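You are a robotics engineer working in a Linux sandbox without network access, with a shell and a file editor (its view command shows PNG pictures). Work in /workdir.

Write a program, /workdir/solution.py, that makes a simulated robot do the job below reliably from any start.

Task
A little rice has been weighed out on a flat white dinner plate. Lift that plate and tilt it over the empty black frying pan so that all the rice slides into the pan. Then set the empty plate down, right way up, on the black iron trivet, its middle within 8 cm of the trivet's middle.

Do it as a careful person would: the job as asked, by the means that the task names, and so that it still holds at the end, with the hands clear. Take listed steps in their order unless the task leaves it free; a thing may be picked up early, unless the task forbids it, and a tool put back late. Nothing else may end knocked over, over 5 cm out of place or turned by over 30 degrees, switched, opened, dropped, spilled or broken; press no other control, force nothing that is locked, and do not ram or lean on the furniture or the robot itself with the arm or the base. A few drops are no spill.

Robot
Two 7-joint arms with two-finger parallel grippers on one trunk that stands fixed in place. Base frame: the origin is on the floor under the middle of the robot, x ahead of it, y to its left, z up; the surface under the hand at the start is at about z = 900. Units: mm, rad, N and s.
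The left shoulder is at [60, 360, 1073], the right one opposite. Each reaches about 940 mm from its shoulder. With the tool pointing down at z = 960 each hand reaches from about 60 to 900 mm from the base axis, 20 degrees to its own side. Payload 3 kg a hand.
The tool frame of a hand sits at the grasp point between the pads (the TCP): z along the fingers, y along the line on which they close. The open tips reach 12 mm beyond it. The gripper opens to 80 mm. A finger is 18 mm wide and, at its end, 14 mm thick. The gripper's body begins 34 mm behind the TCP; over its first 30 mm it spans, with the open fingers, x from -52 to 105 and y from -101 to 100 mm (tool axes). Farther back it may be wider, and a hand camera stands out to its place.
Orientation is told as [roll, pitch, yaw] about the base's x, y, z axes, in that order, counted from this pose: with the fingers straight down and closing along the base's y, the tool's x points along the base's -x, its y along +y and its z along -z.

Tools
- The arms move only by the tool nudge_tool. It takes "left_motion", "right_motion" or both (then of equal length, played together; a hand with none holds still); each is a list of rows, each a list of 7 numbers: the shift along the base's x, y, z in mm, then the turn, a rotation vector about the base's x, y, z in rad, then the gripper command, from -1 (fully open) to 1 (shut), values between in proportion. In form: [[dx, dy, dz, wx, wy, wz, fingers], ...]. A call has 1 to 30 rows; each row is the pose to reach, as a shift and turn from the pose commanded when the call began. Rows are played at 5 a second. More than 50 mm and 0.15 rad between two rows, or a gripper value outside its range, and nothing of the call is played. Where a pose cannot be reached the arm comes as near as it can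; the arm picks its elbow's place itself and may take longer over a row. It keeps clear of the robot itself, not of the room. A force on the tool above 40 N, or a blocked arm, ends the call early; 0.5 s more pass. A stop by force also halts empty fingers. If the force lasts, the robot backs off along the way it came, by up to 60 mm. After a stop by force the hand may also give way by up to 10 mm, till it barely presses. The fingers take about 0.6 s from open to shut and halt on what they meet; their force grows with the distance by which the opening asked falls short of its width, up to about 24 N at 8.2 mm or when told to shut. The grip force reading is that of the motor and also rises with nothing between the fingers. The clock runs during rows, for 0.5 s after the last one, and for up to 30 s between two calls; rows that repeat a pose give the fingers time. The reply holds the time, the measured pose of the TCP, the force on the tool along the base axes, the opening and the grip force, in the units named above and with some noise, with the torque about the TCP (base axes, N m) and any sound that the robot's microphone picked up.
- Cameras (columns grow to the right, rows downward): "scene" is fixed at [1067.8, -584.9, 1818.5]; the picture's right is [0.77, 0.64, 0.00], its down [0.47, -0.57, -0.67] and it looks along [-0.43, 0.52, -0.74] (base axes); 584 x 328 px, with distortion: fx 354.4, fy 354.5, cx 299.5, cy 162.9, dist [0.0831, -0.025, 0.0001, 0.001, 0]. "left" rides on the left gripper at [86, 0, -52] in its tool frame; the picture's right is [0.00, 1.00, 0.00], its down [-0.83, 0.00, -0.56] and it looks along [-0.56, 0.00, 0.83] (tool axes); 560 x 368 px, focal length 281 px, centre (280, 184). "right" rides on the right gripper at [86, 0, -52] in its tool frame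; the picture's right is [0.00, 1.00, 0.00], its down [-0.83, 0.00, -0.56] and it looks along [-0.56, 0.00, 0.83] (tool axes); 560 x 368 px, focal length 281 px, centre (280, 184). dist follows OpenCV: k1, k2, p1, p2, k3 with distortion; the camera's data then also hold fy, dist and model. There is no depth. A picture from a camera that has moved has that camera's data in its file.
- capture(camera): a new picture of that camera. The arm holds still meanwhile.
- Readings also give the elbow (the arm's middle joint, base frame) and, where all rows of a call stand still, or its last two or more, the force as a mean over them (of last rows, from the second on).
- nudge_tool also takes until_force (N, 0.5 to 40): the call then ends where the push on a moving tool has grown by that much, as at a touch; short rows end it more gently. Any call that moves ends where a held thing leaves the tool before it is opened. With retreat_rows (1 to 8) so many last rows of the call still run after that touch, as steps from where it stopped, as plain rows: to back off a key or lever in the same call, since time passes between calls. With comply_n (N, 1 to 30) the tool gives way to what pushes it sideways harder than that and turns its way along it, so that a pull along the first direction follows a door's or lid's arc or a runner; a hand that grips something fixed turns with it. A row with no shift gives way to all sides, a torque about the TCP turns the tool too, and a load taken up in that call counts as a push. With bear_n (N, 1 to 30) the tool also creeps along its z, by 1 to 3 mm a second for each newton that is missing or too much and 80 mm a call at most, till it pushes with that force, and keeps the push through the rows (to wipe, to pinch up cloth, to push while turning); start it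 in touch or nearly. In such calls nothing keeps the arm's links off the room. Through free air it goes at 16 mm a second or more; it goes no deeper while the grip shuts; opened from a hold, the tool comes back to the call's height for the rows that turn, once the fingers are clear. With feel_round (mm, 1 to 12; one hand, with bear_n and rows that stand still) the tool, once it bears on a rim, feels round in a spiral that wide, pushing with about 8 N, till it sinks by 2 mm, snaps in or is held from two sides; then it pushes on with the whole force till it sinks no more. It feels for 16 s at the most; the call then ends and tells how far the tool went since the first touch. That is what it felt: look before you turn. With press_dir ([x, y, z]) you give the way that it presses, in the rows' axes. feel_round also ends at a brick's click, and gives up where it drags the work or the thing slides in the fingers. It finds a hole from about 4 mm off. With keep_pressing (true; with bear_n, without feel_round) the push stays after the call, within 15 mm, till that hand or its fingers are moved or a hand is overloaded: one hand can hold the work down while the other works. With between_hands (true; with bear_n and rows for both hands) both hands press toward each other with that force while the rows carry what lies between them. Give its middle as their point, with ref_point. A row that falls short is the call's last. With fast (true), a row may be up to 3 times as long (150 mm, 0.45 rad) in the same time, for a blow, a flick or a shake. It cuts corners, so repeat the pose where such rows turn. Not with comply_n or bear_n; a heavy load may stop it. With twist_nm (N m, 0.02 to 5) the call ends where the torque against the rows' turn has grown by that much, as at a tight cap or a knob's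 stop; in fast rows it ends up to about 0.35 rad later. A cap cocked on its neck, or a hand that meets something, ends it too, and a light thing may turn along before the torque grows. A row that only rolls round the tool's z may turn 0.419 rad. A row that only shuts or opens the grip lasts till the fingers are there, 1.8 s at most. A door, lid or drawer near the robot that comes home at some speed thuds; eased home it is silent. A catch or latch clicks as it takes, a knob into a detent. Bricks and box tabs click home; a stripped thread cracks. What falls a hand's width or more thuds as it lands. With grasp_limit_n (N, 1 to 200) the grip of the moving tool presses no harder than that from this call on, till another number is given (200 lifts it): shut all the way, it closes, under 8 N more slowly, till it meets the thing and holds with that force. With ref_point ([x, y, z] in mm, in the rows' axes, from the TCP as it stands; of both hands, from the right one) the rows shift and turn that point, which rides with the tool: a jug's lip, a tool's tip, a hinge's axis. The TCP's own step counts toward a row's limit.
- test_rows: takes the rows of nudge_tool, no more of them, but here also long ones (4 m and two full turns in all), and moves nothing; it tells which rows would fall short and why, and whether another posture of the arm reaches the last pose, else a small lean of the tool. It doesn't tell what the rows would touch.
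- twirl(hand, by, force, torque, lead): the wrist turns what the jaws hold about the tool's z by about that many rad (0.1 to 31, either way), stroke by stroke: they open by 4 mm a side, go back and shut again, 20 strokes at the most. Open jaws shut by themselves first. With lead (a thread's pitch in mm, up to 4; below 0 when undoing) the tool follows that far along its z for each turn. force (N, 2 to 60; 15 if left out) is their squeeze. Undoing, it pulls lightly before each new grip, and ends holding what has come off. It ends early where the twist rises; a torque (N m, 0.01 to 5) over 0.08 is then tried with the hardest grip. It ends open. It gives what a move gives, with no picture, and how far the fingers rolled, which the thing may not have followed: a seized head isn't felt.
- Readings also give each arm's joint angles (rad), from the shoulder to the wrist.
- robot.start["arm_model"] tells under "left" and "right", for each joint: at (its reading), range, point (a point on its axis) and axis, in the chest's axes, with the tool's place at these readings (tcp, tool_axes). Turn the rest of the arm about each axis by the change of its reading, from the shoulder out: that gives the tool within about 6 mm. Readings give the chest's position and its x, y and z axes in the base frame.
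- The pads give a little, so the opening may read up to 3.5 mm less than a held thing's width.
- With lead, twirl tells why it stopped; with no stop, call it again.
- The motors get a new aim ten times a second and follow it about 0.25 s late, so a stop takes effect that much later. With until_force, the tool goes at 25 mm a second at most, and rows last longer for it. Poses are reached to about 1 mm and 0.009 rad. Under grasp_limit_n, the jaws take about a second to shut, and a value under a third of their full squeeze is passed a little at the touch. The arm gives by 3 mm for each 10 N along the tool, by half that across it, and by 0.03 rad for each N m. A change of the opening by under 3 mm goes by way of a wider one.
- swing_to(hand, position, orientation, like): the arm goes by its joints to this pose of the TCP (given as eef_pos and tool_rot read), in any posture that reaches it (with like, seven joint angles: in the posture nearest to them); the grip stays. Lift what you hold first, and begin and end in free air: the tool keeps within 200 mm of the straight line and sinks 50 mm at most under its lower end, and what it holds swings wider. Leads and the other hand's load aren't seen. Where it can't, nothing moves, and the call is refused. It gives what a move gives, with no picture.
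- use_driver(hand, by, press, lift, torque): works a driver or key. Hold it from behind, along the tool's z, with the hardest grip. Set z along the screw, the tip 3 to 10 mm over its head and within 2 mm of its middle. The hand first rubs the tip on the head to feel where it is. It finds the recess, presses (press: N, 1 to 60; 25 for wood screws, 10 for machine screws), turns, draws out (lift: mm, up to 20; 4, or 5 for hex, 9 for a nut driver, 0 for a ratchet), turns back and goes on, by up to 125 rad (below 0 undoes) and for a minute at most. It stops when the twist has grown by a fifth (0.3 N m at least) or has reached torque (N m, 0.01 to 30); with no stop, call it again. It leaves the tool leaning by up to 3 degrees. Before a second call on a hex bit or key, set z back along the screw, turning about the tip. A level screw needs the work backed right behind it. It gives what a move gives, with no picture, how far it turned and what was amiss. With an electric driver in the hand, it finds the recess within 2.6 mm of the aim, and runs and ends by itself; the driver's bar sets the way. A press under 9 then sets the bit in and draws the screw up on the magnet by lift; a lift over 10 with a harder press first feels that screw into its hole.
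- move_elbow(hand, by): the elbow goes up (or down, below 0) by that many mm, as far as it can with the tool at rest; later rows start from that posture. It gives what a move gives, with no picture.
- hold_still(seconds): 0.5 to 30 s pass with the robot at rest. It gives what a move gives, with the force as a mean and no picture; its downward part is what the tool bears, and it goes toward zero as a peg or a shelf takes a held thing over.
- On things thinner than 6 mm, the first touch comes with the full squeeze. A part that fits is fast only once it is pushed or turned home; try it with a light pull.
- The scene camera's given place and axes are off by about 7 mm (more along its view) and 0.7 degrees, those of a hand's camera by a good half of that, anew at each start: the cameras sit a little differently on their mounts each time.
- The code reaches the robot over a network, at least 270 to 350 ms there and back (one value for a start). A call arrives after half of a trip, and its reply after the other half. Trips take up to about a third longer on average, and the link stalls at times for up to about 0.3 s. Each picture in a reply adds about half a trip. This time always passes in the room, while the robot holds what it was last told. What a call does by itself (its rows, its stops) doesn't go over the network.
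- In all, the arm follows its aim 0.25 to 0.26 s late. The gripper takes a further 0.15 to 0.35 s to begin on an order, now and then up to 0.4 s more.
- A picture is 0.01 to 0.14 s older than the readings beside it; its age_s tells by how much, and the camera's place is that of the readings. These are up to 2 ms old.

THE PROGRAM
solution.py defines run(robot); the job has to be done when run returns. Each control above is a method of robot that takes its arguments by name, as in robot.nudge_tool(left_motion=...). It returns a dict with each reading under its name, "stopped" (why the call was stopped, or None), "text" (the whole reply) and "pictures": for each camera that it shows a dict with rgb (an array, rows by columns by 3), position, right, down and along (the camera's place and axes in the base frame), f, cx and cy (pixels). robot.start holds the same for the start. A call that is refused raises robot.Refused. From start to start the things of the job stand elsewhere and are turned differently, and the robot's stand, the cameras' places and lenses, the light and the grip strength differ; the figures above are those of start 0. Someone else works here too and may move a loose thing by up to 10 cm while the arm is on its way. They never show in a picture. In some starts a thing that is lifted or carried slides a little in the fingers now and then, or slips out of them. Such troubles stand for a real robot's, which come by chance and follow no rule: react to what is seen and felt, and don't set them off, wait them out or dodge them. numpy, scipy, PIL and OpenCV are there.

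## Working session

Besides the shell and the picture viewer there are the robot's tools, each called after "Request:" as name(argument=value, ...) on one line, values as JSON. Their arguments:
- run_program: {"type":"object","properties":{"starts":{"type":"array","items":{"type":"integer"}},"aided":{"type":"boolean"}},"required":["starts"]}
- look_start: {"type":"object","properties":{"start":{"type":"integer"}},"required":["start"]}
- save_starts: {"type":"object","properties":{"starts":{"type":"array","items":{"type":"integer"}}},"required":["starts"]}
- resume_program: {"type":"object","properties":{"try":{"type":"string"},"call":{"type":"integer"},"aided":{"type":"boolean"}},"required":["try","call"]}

Start 0 reads:
clock: 0.0
left_eef_pos: [458.9, 236.9, 1278.0]
left_tool_rot: [0.0, 0.0, 0.0]
left_ft_force: [-0.4, 0.0, -0.9]
left_ft_torque: [-0.02, -0.01, 0.03]
left_grip_width: 80.2
left_gripper_force: 0.0
left_joint angles: [0.119, -0.424, 0.138, 1.969, 0.056, 1.592, 0.244]
left_elbow: [4.8, 354.9, 1393.9]
right_eef_pos: [492.7, -174.9, 1328.7]
right_tool_rot: [0.0, 0.0, 0.0]
right_ft_force: [0.4, -0.2, 0.4]
right_ft_torque: [0.0, 0.02, -0.02]
right_grip_width: 79.9
right_gripper_force: 0.1
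right_joint angles: [0.237, -0.215, 0.14, 1.639, 0.03, 1.714, 0.377]
right_elbow: [69.5, -346.4, 1399.3]
chest position: [0.1, -0.2, 1073.0]
chest axes: [[1.0, 0.0002, 0.0], [-0.0002, 1.0, 0.0], [0.0, 0.0, 1.0]]
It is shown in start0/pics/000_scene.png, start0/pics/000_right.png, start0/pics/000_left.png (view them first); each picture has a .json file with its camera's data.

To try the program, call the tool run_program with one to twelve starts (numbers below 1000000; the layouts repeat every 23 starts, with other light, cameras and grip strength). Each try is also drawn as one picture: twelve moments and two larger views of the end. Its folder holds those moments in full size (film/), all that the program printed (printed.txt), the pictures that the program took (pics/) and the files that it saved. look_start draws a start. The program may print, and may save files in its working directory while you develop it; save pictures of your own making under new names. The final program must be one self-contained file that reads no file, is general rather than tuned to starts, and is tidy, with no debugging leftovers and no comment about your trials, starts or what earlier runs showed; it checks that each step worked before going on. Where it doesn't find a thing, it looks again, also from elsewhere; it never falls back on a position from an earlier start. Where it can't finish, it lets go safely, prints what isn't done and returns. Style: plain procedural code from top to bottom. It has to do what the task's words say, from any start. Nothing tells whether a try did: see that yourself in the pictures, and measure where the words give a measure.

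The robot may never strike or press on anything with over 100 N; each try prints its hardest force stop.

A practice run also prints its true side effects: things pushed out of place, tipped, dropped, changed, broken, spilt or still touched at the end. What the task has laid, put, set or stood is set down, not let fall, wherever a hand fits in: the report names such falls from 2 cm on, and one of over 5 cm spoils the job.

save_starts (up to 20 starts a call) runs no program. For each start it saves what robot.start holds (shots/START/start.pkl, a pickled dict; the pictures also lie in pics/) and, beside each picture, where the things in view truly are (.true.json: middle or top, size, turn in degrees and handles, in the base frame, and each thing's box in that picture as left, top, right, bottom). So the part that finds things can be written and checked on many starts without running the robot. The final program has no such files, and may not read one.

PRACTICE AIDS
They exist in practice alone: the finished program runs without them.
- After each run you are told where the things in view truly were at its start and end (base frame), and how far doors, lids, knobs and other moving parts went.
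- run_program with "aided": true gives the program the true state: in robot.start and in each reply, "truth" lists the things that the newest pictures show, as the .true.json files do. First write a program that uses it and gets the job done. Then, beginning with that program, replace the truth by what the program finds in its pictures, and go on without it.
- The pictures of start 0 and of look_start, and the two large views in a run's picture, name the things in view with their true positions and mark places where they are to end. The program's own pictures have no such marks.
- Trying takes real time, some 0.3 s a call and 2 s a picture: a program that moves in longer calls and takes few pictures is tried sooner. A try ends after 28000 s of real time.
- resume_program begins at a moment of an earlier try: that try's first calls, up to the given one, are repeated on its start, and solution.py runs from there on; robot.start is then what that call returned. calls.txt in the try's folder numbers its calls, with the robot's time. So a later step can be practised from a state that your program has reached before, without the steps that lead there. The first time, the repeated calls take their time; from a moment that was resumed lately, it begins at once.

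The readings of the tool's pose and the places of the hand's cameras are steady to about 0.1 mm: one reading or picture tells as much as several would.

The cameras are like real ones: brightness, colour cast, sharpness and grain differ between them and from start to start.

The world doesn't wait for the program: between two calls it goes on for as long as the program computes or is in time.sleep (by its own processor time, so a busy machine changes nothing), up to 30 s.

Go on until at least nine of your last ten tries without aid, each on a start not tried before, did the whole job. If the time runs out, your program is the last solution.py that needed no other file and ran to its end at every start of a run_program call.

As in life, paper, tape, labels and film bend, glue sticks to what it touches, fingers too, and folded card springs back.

```bash
cd /workdir; ls -laR . | head -50; cat start0/pics/*.json; nproc; python3 -V
```

```text
.:
total 16
drwxr-xr-x  4 agent agent 4096 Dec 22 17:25 .
drwxr-xr-x 22 root  root  4096 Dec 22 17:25 ..
drwxr-xr-x  2 agent agent 4096 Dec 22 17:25 pics
drwxr-xr-x  3 agent agent 4096 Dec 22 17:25 start0

./pics:
total 8
drwxr-xr-x 2 agent agent 4096 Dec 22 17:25 .
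drwxr-xr-x 4 agent agent 4096 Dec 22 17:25 ..

./start0:
total 12
drwxr-xr-x 3 agent agent 4096 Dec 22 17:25 .
drwxr-xr-x 4 agent agent 4096 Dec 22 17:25 ..
drwxr-xr-x 2 agent agent 4096 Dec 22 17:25 pics

./start0/pics:
total 828
drwxr-xr-x 2 agent agent   4096 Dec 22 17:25 .
drwxr-xr-x 3 agent agent   4096 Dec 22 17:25 ..
-rw-r--r-- 1 agent agent    191 Jan  1  1970 000_left.json
-rw-r--r-- 1 agent agent 279164 Jan  1  1970 000_left.png
-rw-r--r-- 1 agent agent    193 Jan  1  1970 000_right.json
-rw-r--r-- 1 agent agent 282843 Jan  1  1970 000_right.png
-rw-r--r-- 1 agent agent    272 Jan  1  1970 000_scene.json
-rw-r--r-- 1 agent agent 255849 Jan  1  1970 000_scene.png
{"position": [372.4, 237.8, 1330.0], "right": [-0.0012, 1.0, 0.0007], "down": [0.8272, 0.0005, 0.562], "along": [0.562, 0.0012, -0.8272], "f": 281.1, "cx": 280.0, "cy": 184.0, "age_s": 0.023}{"position": [406.7, -175.9, 1380.1], "right": [-0.0009, 1.0, 0.0006], "down": [0.8272, 0.0004, 0.5619], "along": [0.5619, 0.001, -0.8272], "f": 281.1, "cx": 280.0, "cy": 184.0, "age_s": 0.031}{"position": [1067.8, -584.9, 1818.5], "right": [0.7666, 0.6421, 0.0], "down": [0.4742, -0.5661, -0.6743], "along": [-0.433, 0.5169, -0.7384], "f": 354.4, "cx": 299.5, "cy": 162.9, "fy": 354.5, "dist": [0.0831, -0.025, 0.0001, 0.001, 0], "model": "radial", "age_s": 0.047}2
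Python 3.13.15
```

View /workdir/start0/pics/000_scene.png

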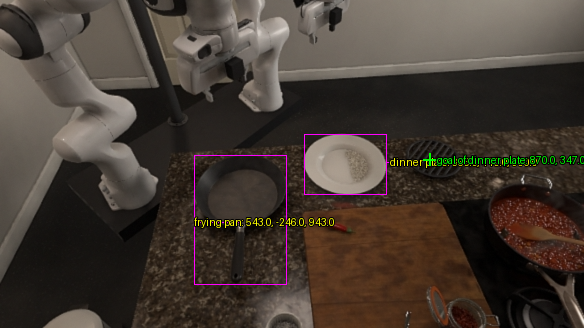

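View /workdir/start0/pics/000_right.png

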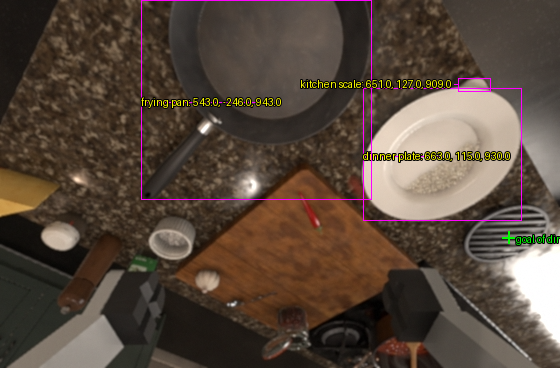

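View /workdir/start0/pics/000_left.png

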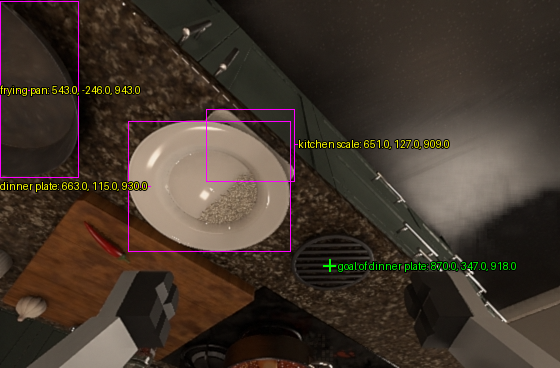

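Request:
save_starts(starts=[0,1,2,3,4,5,6,7,8,9,10,11,12,13,14,15,16,17,18,19])

```text
shots/0: start.pkl, pics/000_scene.true.json, pics/000_right.true.json, pics/000_left.true.json
shots/1: start.pkl, pics/000_scene.true.json, pics/000_right.true.json, pics/000_left.true.json
shots/2: start.pkl, pics/000_scene.true.json, pics/000_right.true.json, pics/000_left.true.json
shots/3: start.pkl, pics/000_scene.true.json, pics/000_right.true.json, pics/000_left.true.json
shots/4: start.pkl, pics/000_scene.true.json, pics/000_right.true.json, pics/000_left.true.json
shots/5: start.pkl, pics/000_scene.true.json, pics/000_right.true.json, pics/000_left.true.json
shots/6: start.pkl, pics/000_scene.true.json, pics/000_right.true.json, pics/000_left.true.json
shots/7: start.pkl, pics/000_scene.true.json, pics/000_right.true.json, pics/000_left.true.json
shots/8: start.pkl, pics/000_scene.true.json, pics/000_right.true.json, pics/000_left.true.json
shots/9: start.pkl, pics/000_scene.true.json, pics/000_right.true.json, pics/000_left.true.json
shots/10: start.pkl, pics/000_scene.true.json, pics/000_right.true.json, pics/000_left.true.json
shots/11: start.pkl, pics/000_scene.true.json, pics/000_right.true.json, pics/000_left.true.json
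shots/12: start.pkl, pics/000_scene.true.json, pics/000_right.true.json, pics/000_left.true.json
shots/13: start.pkl, pics/000_scene.true.json, pics/000_right.true.json, pics/000_left.true.json
shots/14: start.pkl, pics/000_scene.true.json, pics/000_right.true.json, pics/000_left.true.json
shots/15: start.pkl, pics/000_scene.true.json, pics/000_right.true.json, pics/000_left.true.json
shots/16: start.pkl, pics/000_scene.true.json, pics/000_right.true.json, pics/000_left.true.json
shots/17: start.pkl, pics/000_scene.true.json, pics/000_right.true.json, pics/000_left.true.json
shots/18: start.pkl, pics/000_scene.true.json, pics/000_right.true.json, pics/000_left.true.json
shots/19: start.pkl, pics/000_scene.true.json, pics/000_right.true.json, pics/000_left.true.json
```

Request:
save_starts(starts=[20,21,22,23,24,25,26,27,28,29,30,31,32,33,34,35,36,37,38,39])

```text
shots/20: start.pkl, pics/000_scene.true.json, pics/000_right.true.json, pics/000_left.true.json
shots/21: start.pkl, pics/000_scene.true.json, pics/000_right.true.json, pics/000_left.true.json
shots/22: start.pkl, pics/000_scene.true.json, pics/000_right.true.json, pics/000_left.true.json
shots/23: start.pkl, pics/000_scene.true.json, pics/000_right.true.json, pics/000_left.true.json
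shots/24: start.pkl, pics/000_scene.true.json, pics/000_right.true.json, pics/000_left.true.json
shots/25: start.pkl, pics/000_scene.true.json, pics/000_right.true.json, pics/000_left.true.json
shots/26: start.pkl, pics/000_scene.true.json, pics/000_right.true.json, pics/000_left.true.json
shots/27: start.pkl, pics/000_scene.true.json, pics/000_right.true.json, pics/000_left.true.json
shots/28: start.pkl, pics/000_scene.true.json, pics/000_right.true.json, pics/000_left.true.json
shots/29: start.pkl, pics/000_scene.true.json, pics/000_right.true.json, pics/000_left.true.json
shots/30: start.pkl, pics/000_scene.true.json, pics/000_right.true.json, pics/000_left.true.json
shots/31: start.pkl, pics/000_scene.true.json, pics/000_right.true.json, pics/000_left.true.json
shots/32: start.pkl, pics/000_scene.true.json, pics/000_right.true.json, pics/000_left.true.json
shots/33: start.pkl, pics/000_scene.true.json, pics/000_right.true.json, pics/000_left.true.json
shots/34: start.pkl, pics/000_scene.true.json, pics/000_right.true.json, pics/000_left.true.json
shots/35: start.pkl, pics/000_scene.true.json, pics/000_right.true.json, pics/000_left.true.json
shots/36: start.pkl, pics/000_scene.true.json, pics/000_right.true.json, pics/000_left.true.json
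shots/37: start.pkl, pics/000_scene.true.json, pics/000_right.true.json, pics/000_left.true.json
shots/38: start.pkl, pics/000_scene.true.json, pics/000_right.true.json, pics/000_left.true.json
shots/39: start.pkl, pics/000_scene.true.json, pics/000_right.true.json, pics/000_left.true.json
```

```bash
cd /workdir; ls shots/0 shots/0/pics; cat shots/0/pics/*.true.json; python3 -c "
import pickle
s=pickle.load(open('shots/0/start.pkl','rb'))
for k,v in s.items():
    if k!='pictures': print(k,v)
    else:
        for c,p in v.items(): print(c,{a:(b if a!='rgb' else b.shape) for a,b in p.items()})
"
```

```text
shots/0:
pics
start.pkl

shots/0/pics:
000_left.json
000_left.png
000_left.true.json
000_right.json
000_right.png
000_right.true.json
000_scene.json
000_scene.png
000_scene.true.json
{"time_s": 0.0, "things": [{"name": "dinner plate", "centre": [663.0, 115.0, 930.0], "size": [270.0, 266.0, 25.0], "yaw": -135.0, "tilt": 0, "foot_top_z": [918.0, 943.0], "box": [128, 121, 290, 251]}, {"name": "frying pan", "centre": [543.0, -246.0, 943.0], "size": [456.0, 280.0, 86.0], "yaw": -45.0, "tilt": 0, "foot_top_z": [900.0, 986.0], "handles": [[656.0, -359.0, 964.0]], "box": [0, 1, 78, 177]}, {"name": "trivet", "top": [870.0, 347.0, 918.0], "size": [122.0, 122.0], "yaw": 92.0}, {"name": "kitchen scale", "centre": [651.0, 127.0, 909.0], "size": [170.0, 220.0, 18.0], "yaw": -135.0, "tilt": 0, "foot_top_z": [900.0, 918.0], "box": [206, 109, 294, 181]}]}{"time_s": 0.0, "things": [{"name": "dinner plate", "centre": [663.0, 115.0, 930.0], "size": [270.0, 266.0, 25.0], "yaw": -135.0, "tilt": 0, "foot_top_z": [918.0, 943.0], "box": [363, 88, 521, 220]}, {"name": "frying pan", "centre": [543.0, -246.0, 943.0], "size": [456.0, 280.0, 86.0], "yaw": -45.0, "tilt": 0, "foot_top_z": [900.0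, 986.0], "handles": [[656.0, -359.0, 964.0]], "box": [141, 0, 371, 199]}, {"name": "trivet", "top": [870.0, 347.0, 918.0], "size": [122.0, 122.0], "yaw": 92.0}, {"name": "kitchen scale", "centre": [651.0, 127.0, 909.0], "size": [170.0, 220.0, 18.0], "yaw": -135.0, "tilt": 0, "foot_top_z": [900.0, 918.0], "box": [458, 78, 490, 91]}]}{"time_s": 0.0, "things": [{"name": "dinner plate", "centre": [663.0, 115.0, 930.0], "size": [270.0, 266.0, 25.0], "yaw": -135.0, "tilt": 0, "foot_top_z": [918.0, 943.0], "box": [304, 134, 386, 194]}, {"name": "frying pan", "centre": [543.0, -246.0, 943.0], "size": [456.0, 280.0, 86.0], "yaw": -45.0, "tilt": 0, "foot_top_z": [900.0, 986.0], "handles": [[656.0, -359.0, 964.0]], "box": [194, 155, 286, 284]}, {"name": "trivet", "top": [870.0, 347.0, 918.0], "size": [122.0, 122.0], "yaw": 92.0}, {"name": "kitchen scale", "centre": [651.0, 127.0, 909.0], "size": [170.0, 220.0, 18.0], "yaw": -135.0, "tilt": 0, "foot_top_z": [900.0, 918.0]}]}stopped None
text clock: 0.0
left_eef_pos: [458.9, 236.9, 1278.0]
left_tool_rot: [0.0, 0.0, 0.0]
left_ft_force: [-0.4, 0.0, -0.9]
left_ft_torque: [-0.02, -0.01, 0.03]
left_grip_width: 80.2
left_gripper_force: 0.0
left_joint angles: [0.119, -0.424, 0.138, 1.969, 0.056, 1.592, 0.244]
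left_elbow: [4.8, 354.9, 1393.9]
right_eef_pos: [492.7, -174.9, 1328.7]
right_tool_rot: [0.0, 0.0, 0.0]
right_ft_force: [0.4, -0.2, 0.4]
right_ft_torque: [0.0, 0.02, -0.02]
right_grip_width: 79.9
right_gripper_force: 0.1
right_joint angles: [0.237, -0.215, 0.14, 1.639, 0.03, 1.714, 0.377]
right_elbow: [69.5, -346.4, 1399.3]
chest position: [0.1, -0.2, 1073.0]
chest axes: [[1.0, 0.0002, 0.0], [-0.0002, 1.0, 0.0], [0.0, 0.0, 1.0]]
clock 0.0
left_eef_pos [458.9, 236.9, 1278.0]
left_tool_rot [0.0, 0.0, 0.0]
left_ft_force [-0.4, 0.0, -0.9]
left_ft_torque [-0.02, -0.01, 0.03]
left_grip_width 80.2
left_gripper_force 0.0
left_joint angles [0.119, -0.424, 0.138, 1.969, 0.056, 1.592, 0.244]
left_elbow [4.8, 354.9, 1393.9]
right_eef_pos [492.7, -174.9, 1328.7]
right_tool_rot [0.0, 0.0, 0.0]
right_ft_force [0.4, -0.2, 0.4]
right_ft_torque [0.0, 0.02, -0.02]
right_grip_width 79.9
right_gripper_force 0.1
right_joint angles [0.237, -0.215, 0.14, 1.639, 0.03, 1.714, 0.377]
right_elbow [69.5, -346.4, 1399.3]
chest position [0.1, -0.2, 1073.0]
chest axes [[1.0, 0.0002, 0.0], [-0.0002, 1.0, 0.0], [0.0, 0.0, 1.0]]
scene {'position': array([1067.8, -584.9, 1818.5]), 'right': array([0.7666, 0.6421, 0.    ]), 'down': array([ 0.4742, -0.5661, -0.6743]), 'along': array([-0.433 ,  0.5169, -0.7384]), 'f': 354.4, 'cx': 299.5, 'cy': 162.9, 'fy': 354.5, 'dist': array([ 0.0831, -0.025 ,  0.0001,  0.001 ,  0.    ]), 'model': 'radial', 'age_s': 0.047, 'rgb': (328, 584, 3)}
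right {'position': array([ 406.7, -175.9, 1380.1]), 'right': array([-9.e-04,  1.e+00,  6.e-04]), 'down': array([8.272e-01, 4.000e-04, 5.619e-01]), 'along': array([ 0.5619,  0.001 , -0.8272]), 'f': 281.1, 'cx': 280.0, 'cy': 184.0, 'age_s': 0.031, 'rgb': (368, 560, 3)}
left {'position': array([ 372.4,  237.8, 1330. ]), 'right': array([-1.2e-03,  1.0e+00,  7.0e-04]), 'down': array([8.272e-01, 5.000e-04, 5.620e-01]), 'along': array([ 0.562 ,  0.0012, -0.8272]), 'f': 281.1, 'cx': 280.0, 'cy': 184.0, 'age_s': 0.023, 'rgb': (368, 560, 3)}
arm_model {'left': {'at': [0.11833, -0.42342, 0.13718, 1.96943, 0.0562, 1.59191, 0.24487], 'range': [[-2.86234, 2.86234], [-1.72788, 1.72788], [-2.86234, 2.86234], [0.10472, 3.03687], [-2.86234, 2.86234], [-0.57596, 3.12414], [-3.64774, 2.07694]], 'point': [[60.0, 360.0, 0.0], [60.0, 360.0, 0.0], [-69.0, 375.3, 288.1], [3.7, 355.3, 321.7], [373.4, 258.3, 412.2], [373.4, 258.3, 412.2], [458.7, 236.9, 305.2]], 'axis': [[0.0, 0.0, -1.0], [0.118, 0.993, 0.0], [0.4081, -0.0485, -0.9117], [0.2407, 0.969, 0.0562], [-0.97, 0.2422, -0.0213], [0.2422, 0.9702, 0.0], [-0.0001, 0.0, 1.0]], 'slides': [False, False, False, False, False, False, False], 'tcp': [458.7, 236.9, 205.2], 'tool_axes': [[-1.0, -0.0002, -0.0001], [-0.0002, 1.0, 0.0], [0.0001, 0.0, -1.0]]}, 'right': {'at': [0.23702, -0.2145, 0.1398, 1.63974, 0.03002, 1.71444, 0.37769], 'range': [[-2.86234, 2.86234], [-1.72788, 1.72788], [-2.86234, 2.86234], [0.10472, 3.03687], [-2.86234, 2.86234], [-0.57596, 3.12414], [-3.64774, 2.07694]], 'point': [[60.0, -360.0, 0.0], [60.0, -360.0, 0.0], [-5.4, -375.8, 308.8], [69.5, -345.9, 326.1], [410.9, -207.7, 462.7], [410.9, -207.7, 462.7], [492.7, -175.2, 355.7]], 'axis': [[0.0, 0.0, 1.0], [-0.2347, 0.9721, 0.0], [-0.2069, -0.05, 0.9771], [-0.3648, 0.9306, -0.0297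], [0.9199, 0.3652, 0.143], [-0.369, 0.9294, 0.0], [0.0, 0.0, -1.0]], 'slides': [False, False, False, False, False, False, False], 'tcp': [492.7, -175.2, 255.7], 'tool_axes': [[-1.0, -0.0002, 0.0], [-0.0002, 1.0, 0.0], [0.0, 0.0, -1.0]]}}
```

```bash
cd /workdir; cat > show.py <<'E'
import json,pickle,numpy as np
from PIL import Image,ImageDraw
for i in range(40):
    s=pickle.load(open(f'shots/{i}/start.pkl','rb'))
    th={}
    for c in ['scene','left','right']:
        for t in json.load(open(f'shots/{i}/pics/000_{c}.true.json'))['things']: th[t['name']]=t
    out=f'{i} '
    for n in ['dinner plate','frying pan','trivet','kitchen scale']:
        t=th.pop(n,None)
        if t: out+=f"| {n[:3]} {[int(x) for x in t.get('centre',t.get('top'))]} {[int(x) for x in t['size']]} {t['yaw']:.0f} "
    print(out, list(th))
    print('      ',s['left_eef_pos'],s['right_eef_pos'],s['scene' if 0 else 'pictures']['scene']['position'],s['pictures']['scene']['rgb'].shape,s['chest position'], s['left_tool_rot'],s['right_tool_rot'])
for k in range(2):
    W=Image.new('RGB',(584*3,328*4))
    for j in range(12):
        i=k*12+j
        s=pickle.load(open(f'shots/{i}/start.pkl','rb'))
        im=Image.fromarray(s['pictures']['scene']['rgb']); ImageDraw.Draw(im).text((5,5),str(i),fill='yellow')
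        W.paste(im,(584*(j%3),328*(j//3)))
    W.save(f'm{k}.png')
E
python3 show.py
```

```text
0 | din [663, 115, 930] [270, 266, 25] -135 | fry [543, -246, 943] [456, 280, 86] -45 | tri [870, 347, 918] [122, 122] 92 | kit [651, 127, 909] [170, 220, 18] -135  []
       [458.9, 236.9, 1278.0] [492.7, -174.9, 1328.7] [1067.8 -584.9 1818.5] (328, 584, 3) [0.1, -0.2, 1073.0] [0.0, 0.0, 0.0] [0.0, 0.0, 0.0]
1 | din [699, 79, 930] [270, 266, 25] -135 | fry [565, -257, 943] [456, 280, 86] -40 | tri [907, 312, 918] [122, 122] 118 | kit [686, 92, 909] [170, 220, 18] -135  []
       [505.7, 290.4, 1261.1] [501.7, -142.7, 1264.2] [1544.5  -94.  1602.3] (328, 584, 3) [0.0, 0.1, 1073.1] [0.0, 0.0, 0.0] [0.0, 0.0, 0.0]
2 | din [663, 115, 930] [270, 266, 25] -135 | fry [462, -305, 943] [456, 280, 86] -63 | tri [868, 313, 918] [122, 122] 45 | kit [651, 127, 909] [170, 220, 18] -135  []
       [504.8, 339.4, 1239.0] [503.8, -135.9, 1330.8] [ 1312.5 -1034.1  1812.3] (328, 584, 3) [0.0, -0.0, 1072.9] [0.0, 0.0, 0.0] [0.0, 0.0, 0.0]
3 | din [663, 115, 930] [270, 266, 25] -135 | fry [426, -225, 943] [456, 280, 86] -136 | tri [900, 390, 918] [122, 122] 127 | kit [651, 127, 909] [170, 220, 18] -135  ['chilli', 'kitchen scale tare button']
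       [528.1, 394.8, 1230.2] [542.7, -152.8, 1242.5] [1209.1 -440.1 1783.4] (328, 584, 3) [0.1, 0.0, 1073.1] [0.0, 0.0, 0.0] [0.0, 0.0, 0.0]
4 | din [663, 115, 930] [270, 266, 25] -135 | fry [432, -195, 943] [456, 280, 86] 134 | tri [905, 331, 918] [122, 122] -14 | kit [651, 127, 909] [170, 220, 18] -135  []
       [597.8, 300.9, 1291.5] [457.9, -160.4, 1295.2] [1312.3 -240.1 1809.5] (328, 584, 3) [0.0, -0.1, 1073.3] [0.0, 0.0, 0.0] [0.0, 0.0, 0.0]
5 | din [588, 150, 930] [270, 266, 25] -90 | fry [739, -327, 943] [456, 280, 86] -6 | tri [532, 426, 909] [180, 180, 18] -102  []
       [436.5, 286.9, 1326.1] [565.4, -132.4, 1273.7] [1303.5 -502.5 1781.1] (328, 584, 3) [-0.0, 0.1, 1073.0] [0.0, 0.0, 0.0] [0.0, 0.0, 0.0]
6 | din [663, 115, 930] [270, 266, 25] -135 | fry [543, -246, 943] [456, 280, 86] -45 | tri [940, 354, 918] [122, 122] -157  []
       [444.0, 267.1, 1330.2] [477.1, -88.2, 1305.1] [1513.5  144.2 1673.2] (328, 584, 3) [-0.2, -0.0, 1072.8] [0.0, 0.0, 0.0] [0.0, 0.0, 0.0]
7 | din [699, 79, 930] [270, 266, 25] -135 | fry [390, -280, 943] [456, 280, 86] 143 | tri [896, 312, 918] [122, 122] 116 | kit [686, 92, 909] [170, 220, 18] -135  ['kitchen scale tare button', 'chilli']
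       [465.6, 246.1, 1231.6] [568.9, -264.2, 1227.7] [1266.4 -697.9 2132.4] (328, 584, 3) [0.1, -0.1, 1073.1] [0.0, 0.0, 0.0] [0.0, 0.0, 0.0]
8 | din [699, 150, 930] [270, 266, 25] -135 | fry [529, -230, 943] [456, 280, 86] -32 | tri [937, 421, 918] [122, 122] 91 | kit [686, 163, 909] [170, 220, 18] -135  []
       [483.2, 289.1, 1271.2] [503.7, -110.4, 1328.8] [ 895.7 -647.4 1908.2] (328, 584, 3) [-0.1, -0.1, 1073.0] [0.0, 0.0, 0.0] [0.0, 0.0, 0.0]
9 | din [663, 115, 930] [270, 266, 25] -135 | fry [543, -246, 943] [456, 280, 86] -45 | tri [905, 362, 918] [122, 122] -15  []
       [493.6, 352.1, 1313.9] [473.8, -102.9, 1278.7] [1441.2  847.8 1886.3] (328, 584, 3) [-0.0, 0.1, 1073.0] [0.0, 0.0, 0.0] [0.0, 0.0, 0.0]
10 | din [734, 115, 930] [270, 266, 25] -135 | fry [614, -246, 943] [456, 280, 86] -45 | tri [919, 325, 918] [122, 122] -131  []
       [448.0, 269.9, 1316.9] [543.5, -153.2, 1281.5] [ 974.6  735.2 1738.5] (328, 584, 3) [0.0, 0.1, 1072.9] [0.0, 0.0, 0.0] [0.0, 0.0, 0.0]
11 | din [663, 115, 930] [270, 266, 25] -135 | fry [439, -207, 943] [456, 280, 86] -66 | tri [882, 317, 918] [122, 122] 2 | kit [651, 127, 909] [170, 220, 18] -135  ['chilli']
       [488.7, 368.7, 1299.4] [571.7, -115.0, 1267.1] [1012.6  607.5 1838.5] (328, 584, 3) [0.0, 0.0, 1072.9] [0.0, 0.0, 0.0] [0.0, 0.0, 0.0]
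12 | din [663, 44, 930] [270, 266, 25] -135 | fry [394, -274, 943] [456, 280, 86] -130 | tri [878, 294, 918] [122, 122] 126 | kit [651, 57, 909] [170, 220, 18] -135  ['chilli']
       [574.6, 287.8, 1323.6] [610.4, -185.7, 1227.7] [1338.7  835.3 1863.7] (328, 584, 3) [0.1, 0.1, 1073.1] [0.0, 0.0, 0.0] [0.0, 0.0, 0.0]
13 | din [663, 115, 930] [270, 266, 25] -135 | fry [446, -290, 943] [456, 280, 86] -62 | tri [857, 311, 918] [122, 122] -19 | kit [651, 127, 909] [170, 220, 18] -135  []
       [564.8, 273.8, 1260.1] [499.0, -161.1, 1329.0] [1286.3 -648.8 1680.1] (328, 584, 3) [0.0, 0.0, 1072.9] [0.0, 0.0, 0.0] [0.0, 0.0, 0.0]
14 | din [663, 115, 930] [270, 266, 25] -135 | fry [502, -247, 943] [456, 280, 86] -33 | tri [897, 322, 918] [122, 122] -145 | kit [651, 127, 909] [170, 220, 18] -135  ['chilli']
       [595.7, 277.1, 1272.5] [537.4, -126.1, 1226.9] [1523.1 -502.5 2075.8] (328, 584, 3) [-0.0, -0.0, 1072.9] [0.0, 0.0, 0.0] [0.0, 0.0, 0.0]
15 | din [663, 115, 930] [270, 266, 25] -135 | fry [365, -182, 943] [456, 280, 86] -127 | tri [894, 328, 918] [122, 122] -19 | kit [651, 127, 909] [170, 220, 18] -135  ['chilli']
       [586.9, 331.9, 1268.5] [545.6, -90.2, 1259.4] [1165.3  628.1 1701.6] (328, 584, 3) [0.1, -0.0, 1073.1] [0.0, 0.0, 0.0] [0.0, 0.0, 0.0]
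16 | din [734, 115, 930] [270, 266, 25] -135 | fry [614, -246, 943] [456, 280, 86] -45 | tri [973, 331, 918] [122, 122] 55  []
       [435.1, 214.8, 1329.2] [471.1, -116.2, 1322.8] [1453.2 -435.1 1619.7] (328, 584, 3) [-0.0, -0.1, 1073.2] [0.0, 0.0, 0.0] [0.0, 0.0, 0.0]
17 | din [699, 79, 930] [270, 266, 25] -135 | fry [578, -281, 943] [456, 280, 86] -45 | tri [924, 275, 918] [122, 122] -30 | kit [686, 92, 909] [170, 220, 18] -135  ['chilli', 'kitchen scale tare button']
       [455.3, 281.9, 1289.2] [607.0, -151.1, 1232.0] [1301.3  -98.3 1895.2] (328, 584, 3) [0.1, 0.1, 1073.0] [0.0, 0.0, 0.0] [0.0, 0.0, 0.0]
18 | din [699, 79, 930] [270, 266, 25] -135 | fry [404, -229, 943] [456, 280, 86] -139 | tri [910, 272, 918] [122, 122] 56 | kit [686, 92, 909] [170, 220, 18] -135  ['chilli']
       [572.0, 293.0, 1320.8] [617.1, -186.4, 1251.3] [1337.9  265.2 1720.5] (328, 584, 3) [-0.2, -0.0, 1073.0] [0.0, 0.0, 0.0] [0.0, 0.0, 0.0]
19 | din [663, 115, 930] [270, 266, 25] -135 | fry [543, -246, 943] [456, 280, 86] -45 | tri [858, 366, 918] [122, 122] 97 | kit [651, 127, 909] [170, 220, 18] -135  ['kitchen scale tare button', 'chilli']
       [455.4, 338.2, 1255.2] [523.2, -181.0, 1246.7] [ 828.2  855.4 1668.4] (328, 584, 3) [0.1, -0.1, 1073.1] [0.0, 0.0, 0.0] [0.0, 0.0, 0.0]
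20 | din [699, 79, 930] [270, 266, 25] -135 | fry [522, -348, 943] [456, 280, 86] -43 | tri [866, 301, 909] [180, 180, 18] -59 | kit [686, 92, 909] [170, 220, 18] -135  []
       [586.1, 264.9, 1241.2] [524.9, -233.0, 1267.7] [ 910.6 -795.4 1815.5] (328, 584, 3) [-0.3, 0.1, 1072.9] [0.0, 0.0, 0.0] [0.0, 0.0, 0.0]
21 | din [734, 115, 930] [270, 266, 25] -135 | fry [543, -247, 943] [456, 280, 86] -31 | tri [984, 356, 918] [122, 122] 159 | kit [721, 127, 909] [170, 220, 18] -135  []
       [548.6, 318.3, 1260.1] [541.7, -186.1, 1278.2] [ 997.5  774.7 1757.6] (328, 584, 3) [0.0, -0.2, 1073.1] [0.0, 0.0, 0.0] [0.0, 0.0, 0.0]
22 | din [734, 115, 930] [270, 266, 25] -135 | fry [566, -234, 943] [456, 280, 86] -57 | tri [955, 349, 918] [122, 122] 99 | kit [721, 127, 909] [170, 220, 18] -135  []
       [500.1, 235.9, 1286.8] [476.3, -92.4, 1329.5] [1147.8 -385.7 1958.4] (328, 584, 3) [0.0, 0.1, 1073.1] [0.0, 0.0, 0.0] [0.0, 0.0, 0.0]
23 | din [663, 115, 930] [270, 266, 25] -135 | fry [543, -246, 943] [456, 280, 86] -45 | tri [870, 347, 918] [122, 122] 92  []
       [567.5, 343.2, 1298.8] [477.8, -83.5, 1305.7] [1103.9 -384.5 1927.7] (328, 584, 3) [-0.1, 0.1, 1072.9] [0.0, 0.0, 0.0] [0.0, 0.0, 0.0]
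24 | din [699, 79, 930] [270, 266, 25] -135 | fry [565, -257, 943] [456, 280, 86] -40 | tri [907, 312, 918] [122, 122] 118  ['chilli']
       [480.3, 280.1, 1286.1] [511.4, -194.2, 1229.4] [1185.5  679.7 1636.4] (328, 584, 3) [0.1, -0.1, 1073.2] [0.0, 0.0, 0.0] [0.0, 0.0, 0.0]
25 | din [663, 115, 930] [270, 266, 25] -135 | fry [462, -305, 943] [456, 280, 86] -63 | tri [868, 313, 918] [122, 122] 45  []
       [540.2, 342.0, 1315.6] [573.2, -234.1, 1323.5] [1339.3  -72.6 1855.5] (328, 584, 3) [0.0, 0.0, 1073.0] [0.0, 0.0, 0.0] [0.0, 0.0, 0.0]
26 | din [663, 115, 930] [270, 266, 25] -135 | fry [426, -225, 943] [456, 280, 86] -136 | tri [900, 390, 918] [122, 122] 127 | kit [651, 127, 909] [170, 220, 18] -135  ['chilli']
       [514.1, 271.6, 1223.3] [549.8, -162.0, 1257.3] [1351.  -528.4 2137.8] (328, 584, 3) [0.1, -0.2, 1073.0] [0.0, 0.0, 0.0] [0.0, 0.0, 0.0]
27 | din [663, 115, 930] [270, 266, 25] -135 | fry [432, -195, 943] [456, 280, 86] 134 | tri [905, 331, 918] [122, 122] -14 | kit [651, 127, 909] [170, 220, 18] -135  []
       [484.0, 241.6, 1279.1] [464.6, -139.4, 1303.0] [1017.  -668.2 2203.2] (328, 584, 3) [-0.1, 0.1, 1073.1] [0.0, 0.0, 0.0] [0.0, 0.0, 0.0]
28 | din [588, 150, 930] [270, 266, 25] -90 | fry [739, -327, 943] [456, 280, 86] -6 | tri [532, 426, 909] [180, 180, 18] -102 | kit [570, 150, 909] [170, 220, 18] -90  []
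       [556.5, 276.9, 1270.2] [535.5, -132.9, 1315.3] [1460.8 -304.5 1721.3] (328, 584, 3) [0.1, 0.0, 1073.0] [0.0, 0.0, 0.0] [0.0, 0.0, 0.0]
29 | din [663, 115, 930] [270, 266, 25] -135 | fry [543, -246, 943] [456, 280, 86] -45 | tri [940, 354, 918] [122, 122] -157 | kit [651, 127, 909] [170, 220, 18] -135  ['chilli']
       [584.5, 363.8, 1270.8] [548.6, -135.9, 1304.5] [1306.1 -401.2 1784.6] (328, 584, 3) [-0.1, 0.0, 1072.9] [0.0, 0.0, 0.0] [0.0, 0.0, 0.0]
30 | din [699, 79, 930] [270, 266, 25] -135 | fry [390, -280, 943] [456, 280, 86] 143 | tri [896, 312, 918] [122, 122] 116 | kit [686, 92, 909] [170, 220, 18] -135  []
       [553.8, 206.1, 1297.6] [489.6, -233.1, 1287.2] [1277.8 -990.8 1922.1] (328, 584, 3) [0.0, -0.0, 1072.8] [0.0, 0.0, 0.0] [0.0, 0.0, 0.0]
31 | din [699, 150, 930] [270, 266, 25] -135 | fry [528, -230, 943] [456, 280, 86] -32 | tri [937, 421, 918] [122, 122] 91  []
       [426.5, 332.1, 1327.6] [480.2, -70.6, 1274.3] [1400.8 -348.8 1772.6] (328, 584, 3) [-0.0, 0.0, 1072.9] [0.0, 0.0, 0.0] [0.0, 0.0, 0.0]
32 | din [663, 115, 930] [270, 266, 25] -135 | fry [543, -246, 943] [456, 280, 86] -45 | tri [905, 362, 918] [122, 122] -15 | kit [651, 127, 909] [170, 220, 18] -135  ['chilli']
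       [476.2, 242.2, 1260.4] [608.7, -151.4, 1254.0] [1156.   759.7 1599.7] (328, 584, 3) [0.1, 0.1, 1073.2] [0.0, 0.0, 0.0] [0.0, 0.0, 0.0]
33 | din [734, 115, 930] [270, 266, 25] -135 | fry [614, -246, 943] [456, 280, 86] -45 | tri [919, 325, 918] [122, 122] -131 | kit [721, 127, 909] [170, 220, 18] -135  ['kitchen scale tare button', 'chilli']
       [515.6, 313.7, 1242.7] [563.2, -163.0, 1237.6] [1157.3  627.6 1734.4] (328, 584, 3) [-0.0, 0.1, 1073.0] [0.0, 0.0, 0.0] [0.0, 0.0, 0.0]
34 | din [663, 115, 930] [270, 266, 25] -135 | fry [439, -207, 943] [456, 280, 86] -66 | tri [882, 317, 918] [122, 122] 2  []
       [519.2, 269.7, 1328.6] [461.7, -148.6, 1304.7] [1327.7  411.1 1722. ] (328, 584, 3) [0.1, 0.1, 1073.0] [0.0, 0.0, 0.0] [0.0, 0.0, 0.0]
35 | din [663, 44, 930] [270, 266, 25] -135 | fry [394, -274, 943] [456, 280, 86] -130 | tri [878, 294, 918] [122, 122] 126 | kit [651, 57, 909] [170, 220, 18] -135  ['chilli']
       [554.2, 251.0, 1240.5] [603.1, -189.3, 1251.5] [1217.8  303.2 1842.8] (328, 584, 3) [0.0, -0.0, 1073.1] [0.0, 0.0, 0.0] [0.0, 0.0, 0.0]
36 | din [663, 115, 930] [270, 266, 25] -135 | fry [446, -290, 943] [456, 280, 86] -62 | tri [857, 311, 918] [122, 122] -19 | kit [651, 127, 909] [170, 220, 18] -135  ['kitchen scale tare button', 'chilli']
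       [428.7, 284.0, 1232.7] [581.1, -207.3, 1285.7] [1057.3  559.8 1837.9] (328, 584, 3) [0.1, -0.1, 1072.9] [0.0, 0.0, 0.0] [0.0, 0.0, 0.0]
37 | din [663, 115, 930] [270, 266, 25] -135 | fry [502, -247, 943] [456, 280, 86] -33 | tri [897, 322, 918] [122, 122] -145  []
       [549.1, 282.5, 1326.4] [472.5, -109.5, 1323.3] [1341.3 -374.9 1770.5] (328, 584, 3) [0.1, -0.3, 1073.1] [0.0, 0.0, 0.0] [0.0, 0.0, 0.0]
38 | din [663, 115, 930] [270, 266, 25] -135 | fry [365, -182, 943] [456, 280, 86] -127 | tri [894, 328, 918] [122, 122] -19  []
       [453.1, 252.3, 1322.5] [472.9, -107.9, 1301.1] [1191.1 -509.3 1703.4] (328, 584, 3) [-0.0, -0.2, 1073.0] [0.0, 0.0, 0.0] [0.0, 0.0, 0.0]
39 | din [734, 115, 930] [270, 266, 25] -135 | fry [614, -246, 943] [456, 280, 86] -45 | tri [973, 331, 918] [122, 122] 55 | kit [721, 127, 909] [170, 220, 18] -135  []
       [569.8, 269.8, 1304.0] [471.4, -114.1, 1299.5] [1066.6 -677.3 1748. ] (328, 584, 3) [0.1, -0.1, 1073.0] [0.0, 0.0, 0.0] [0.0, 0.0, 0.0]
```

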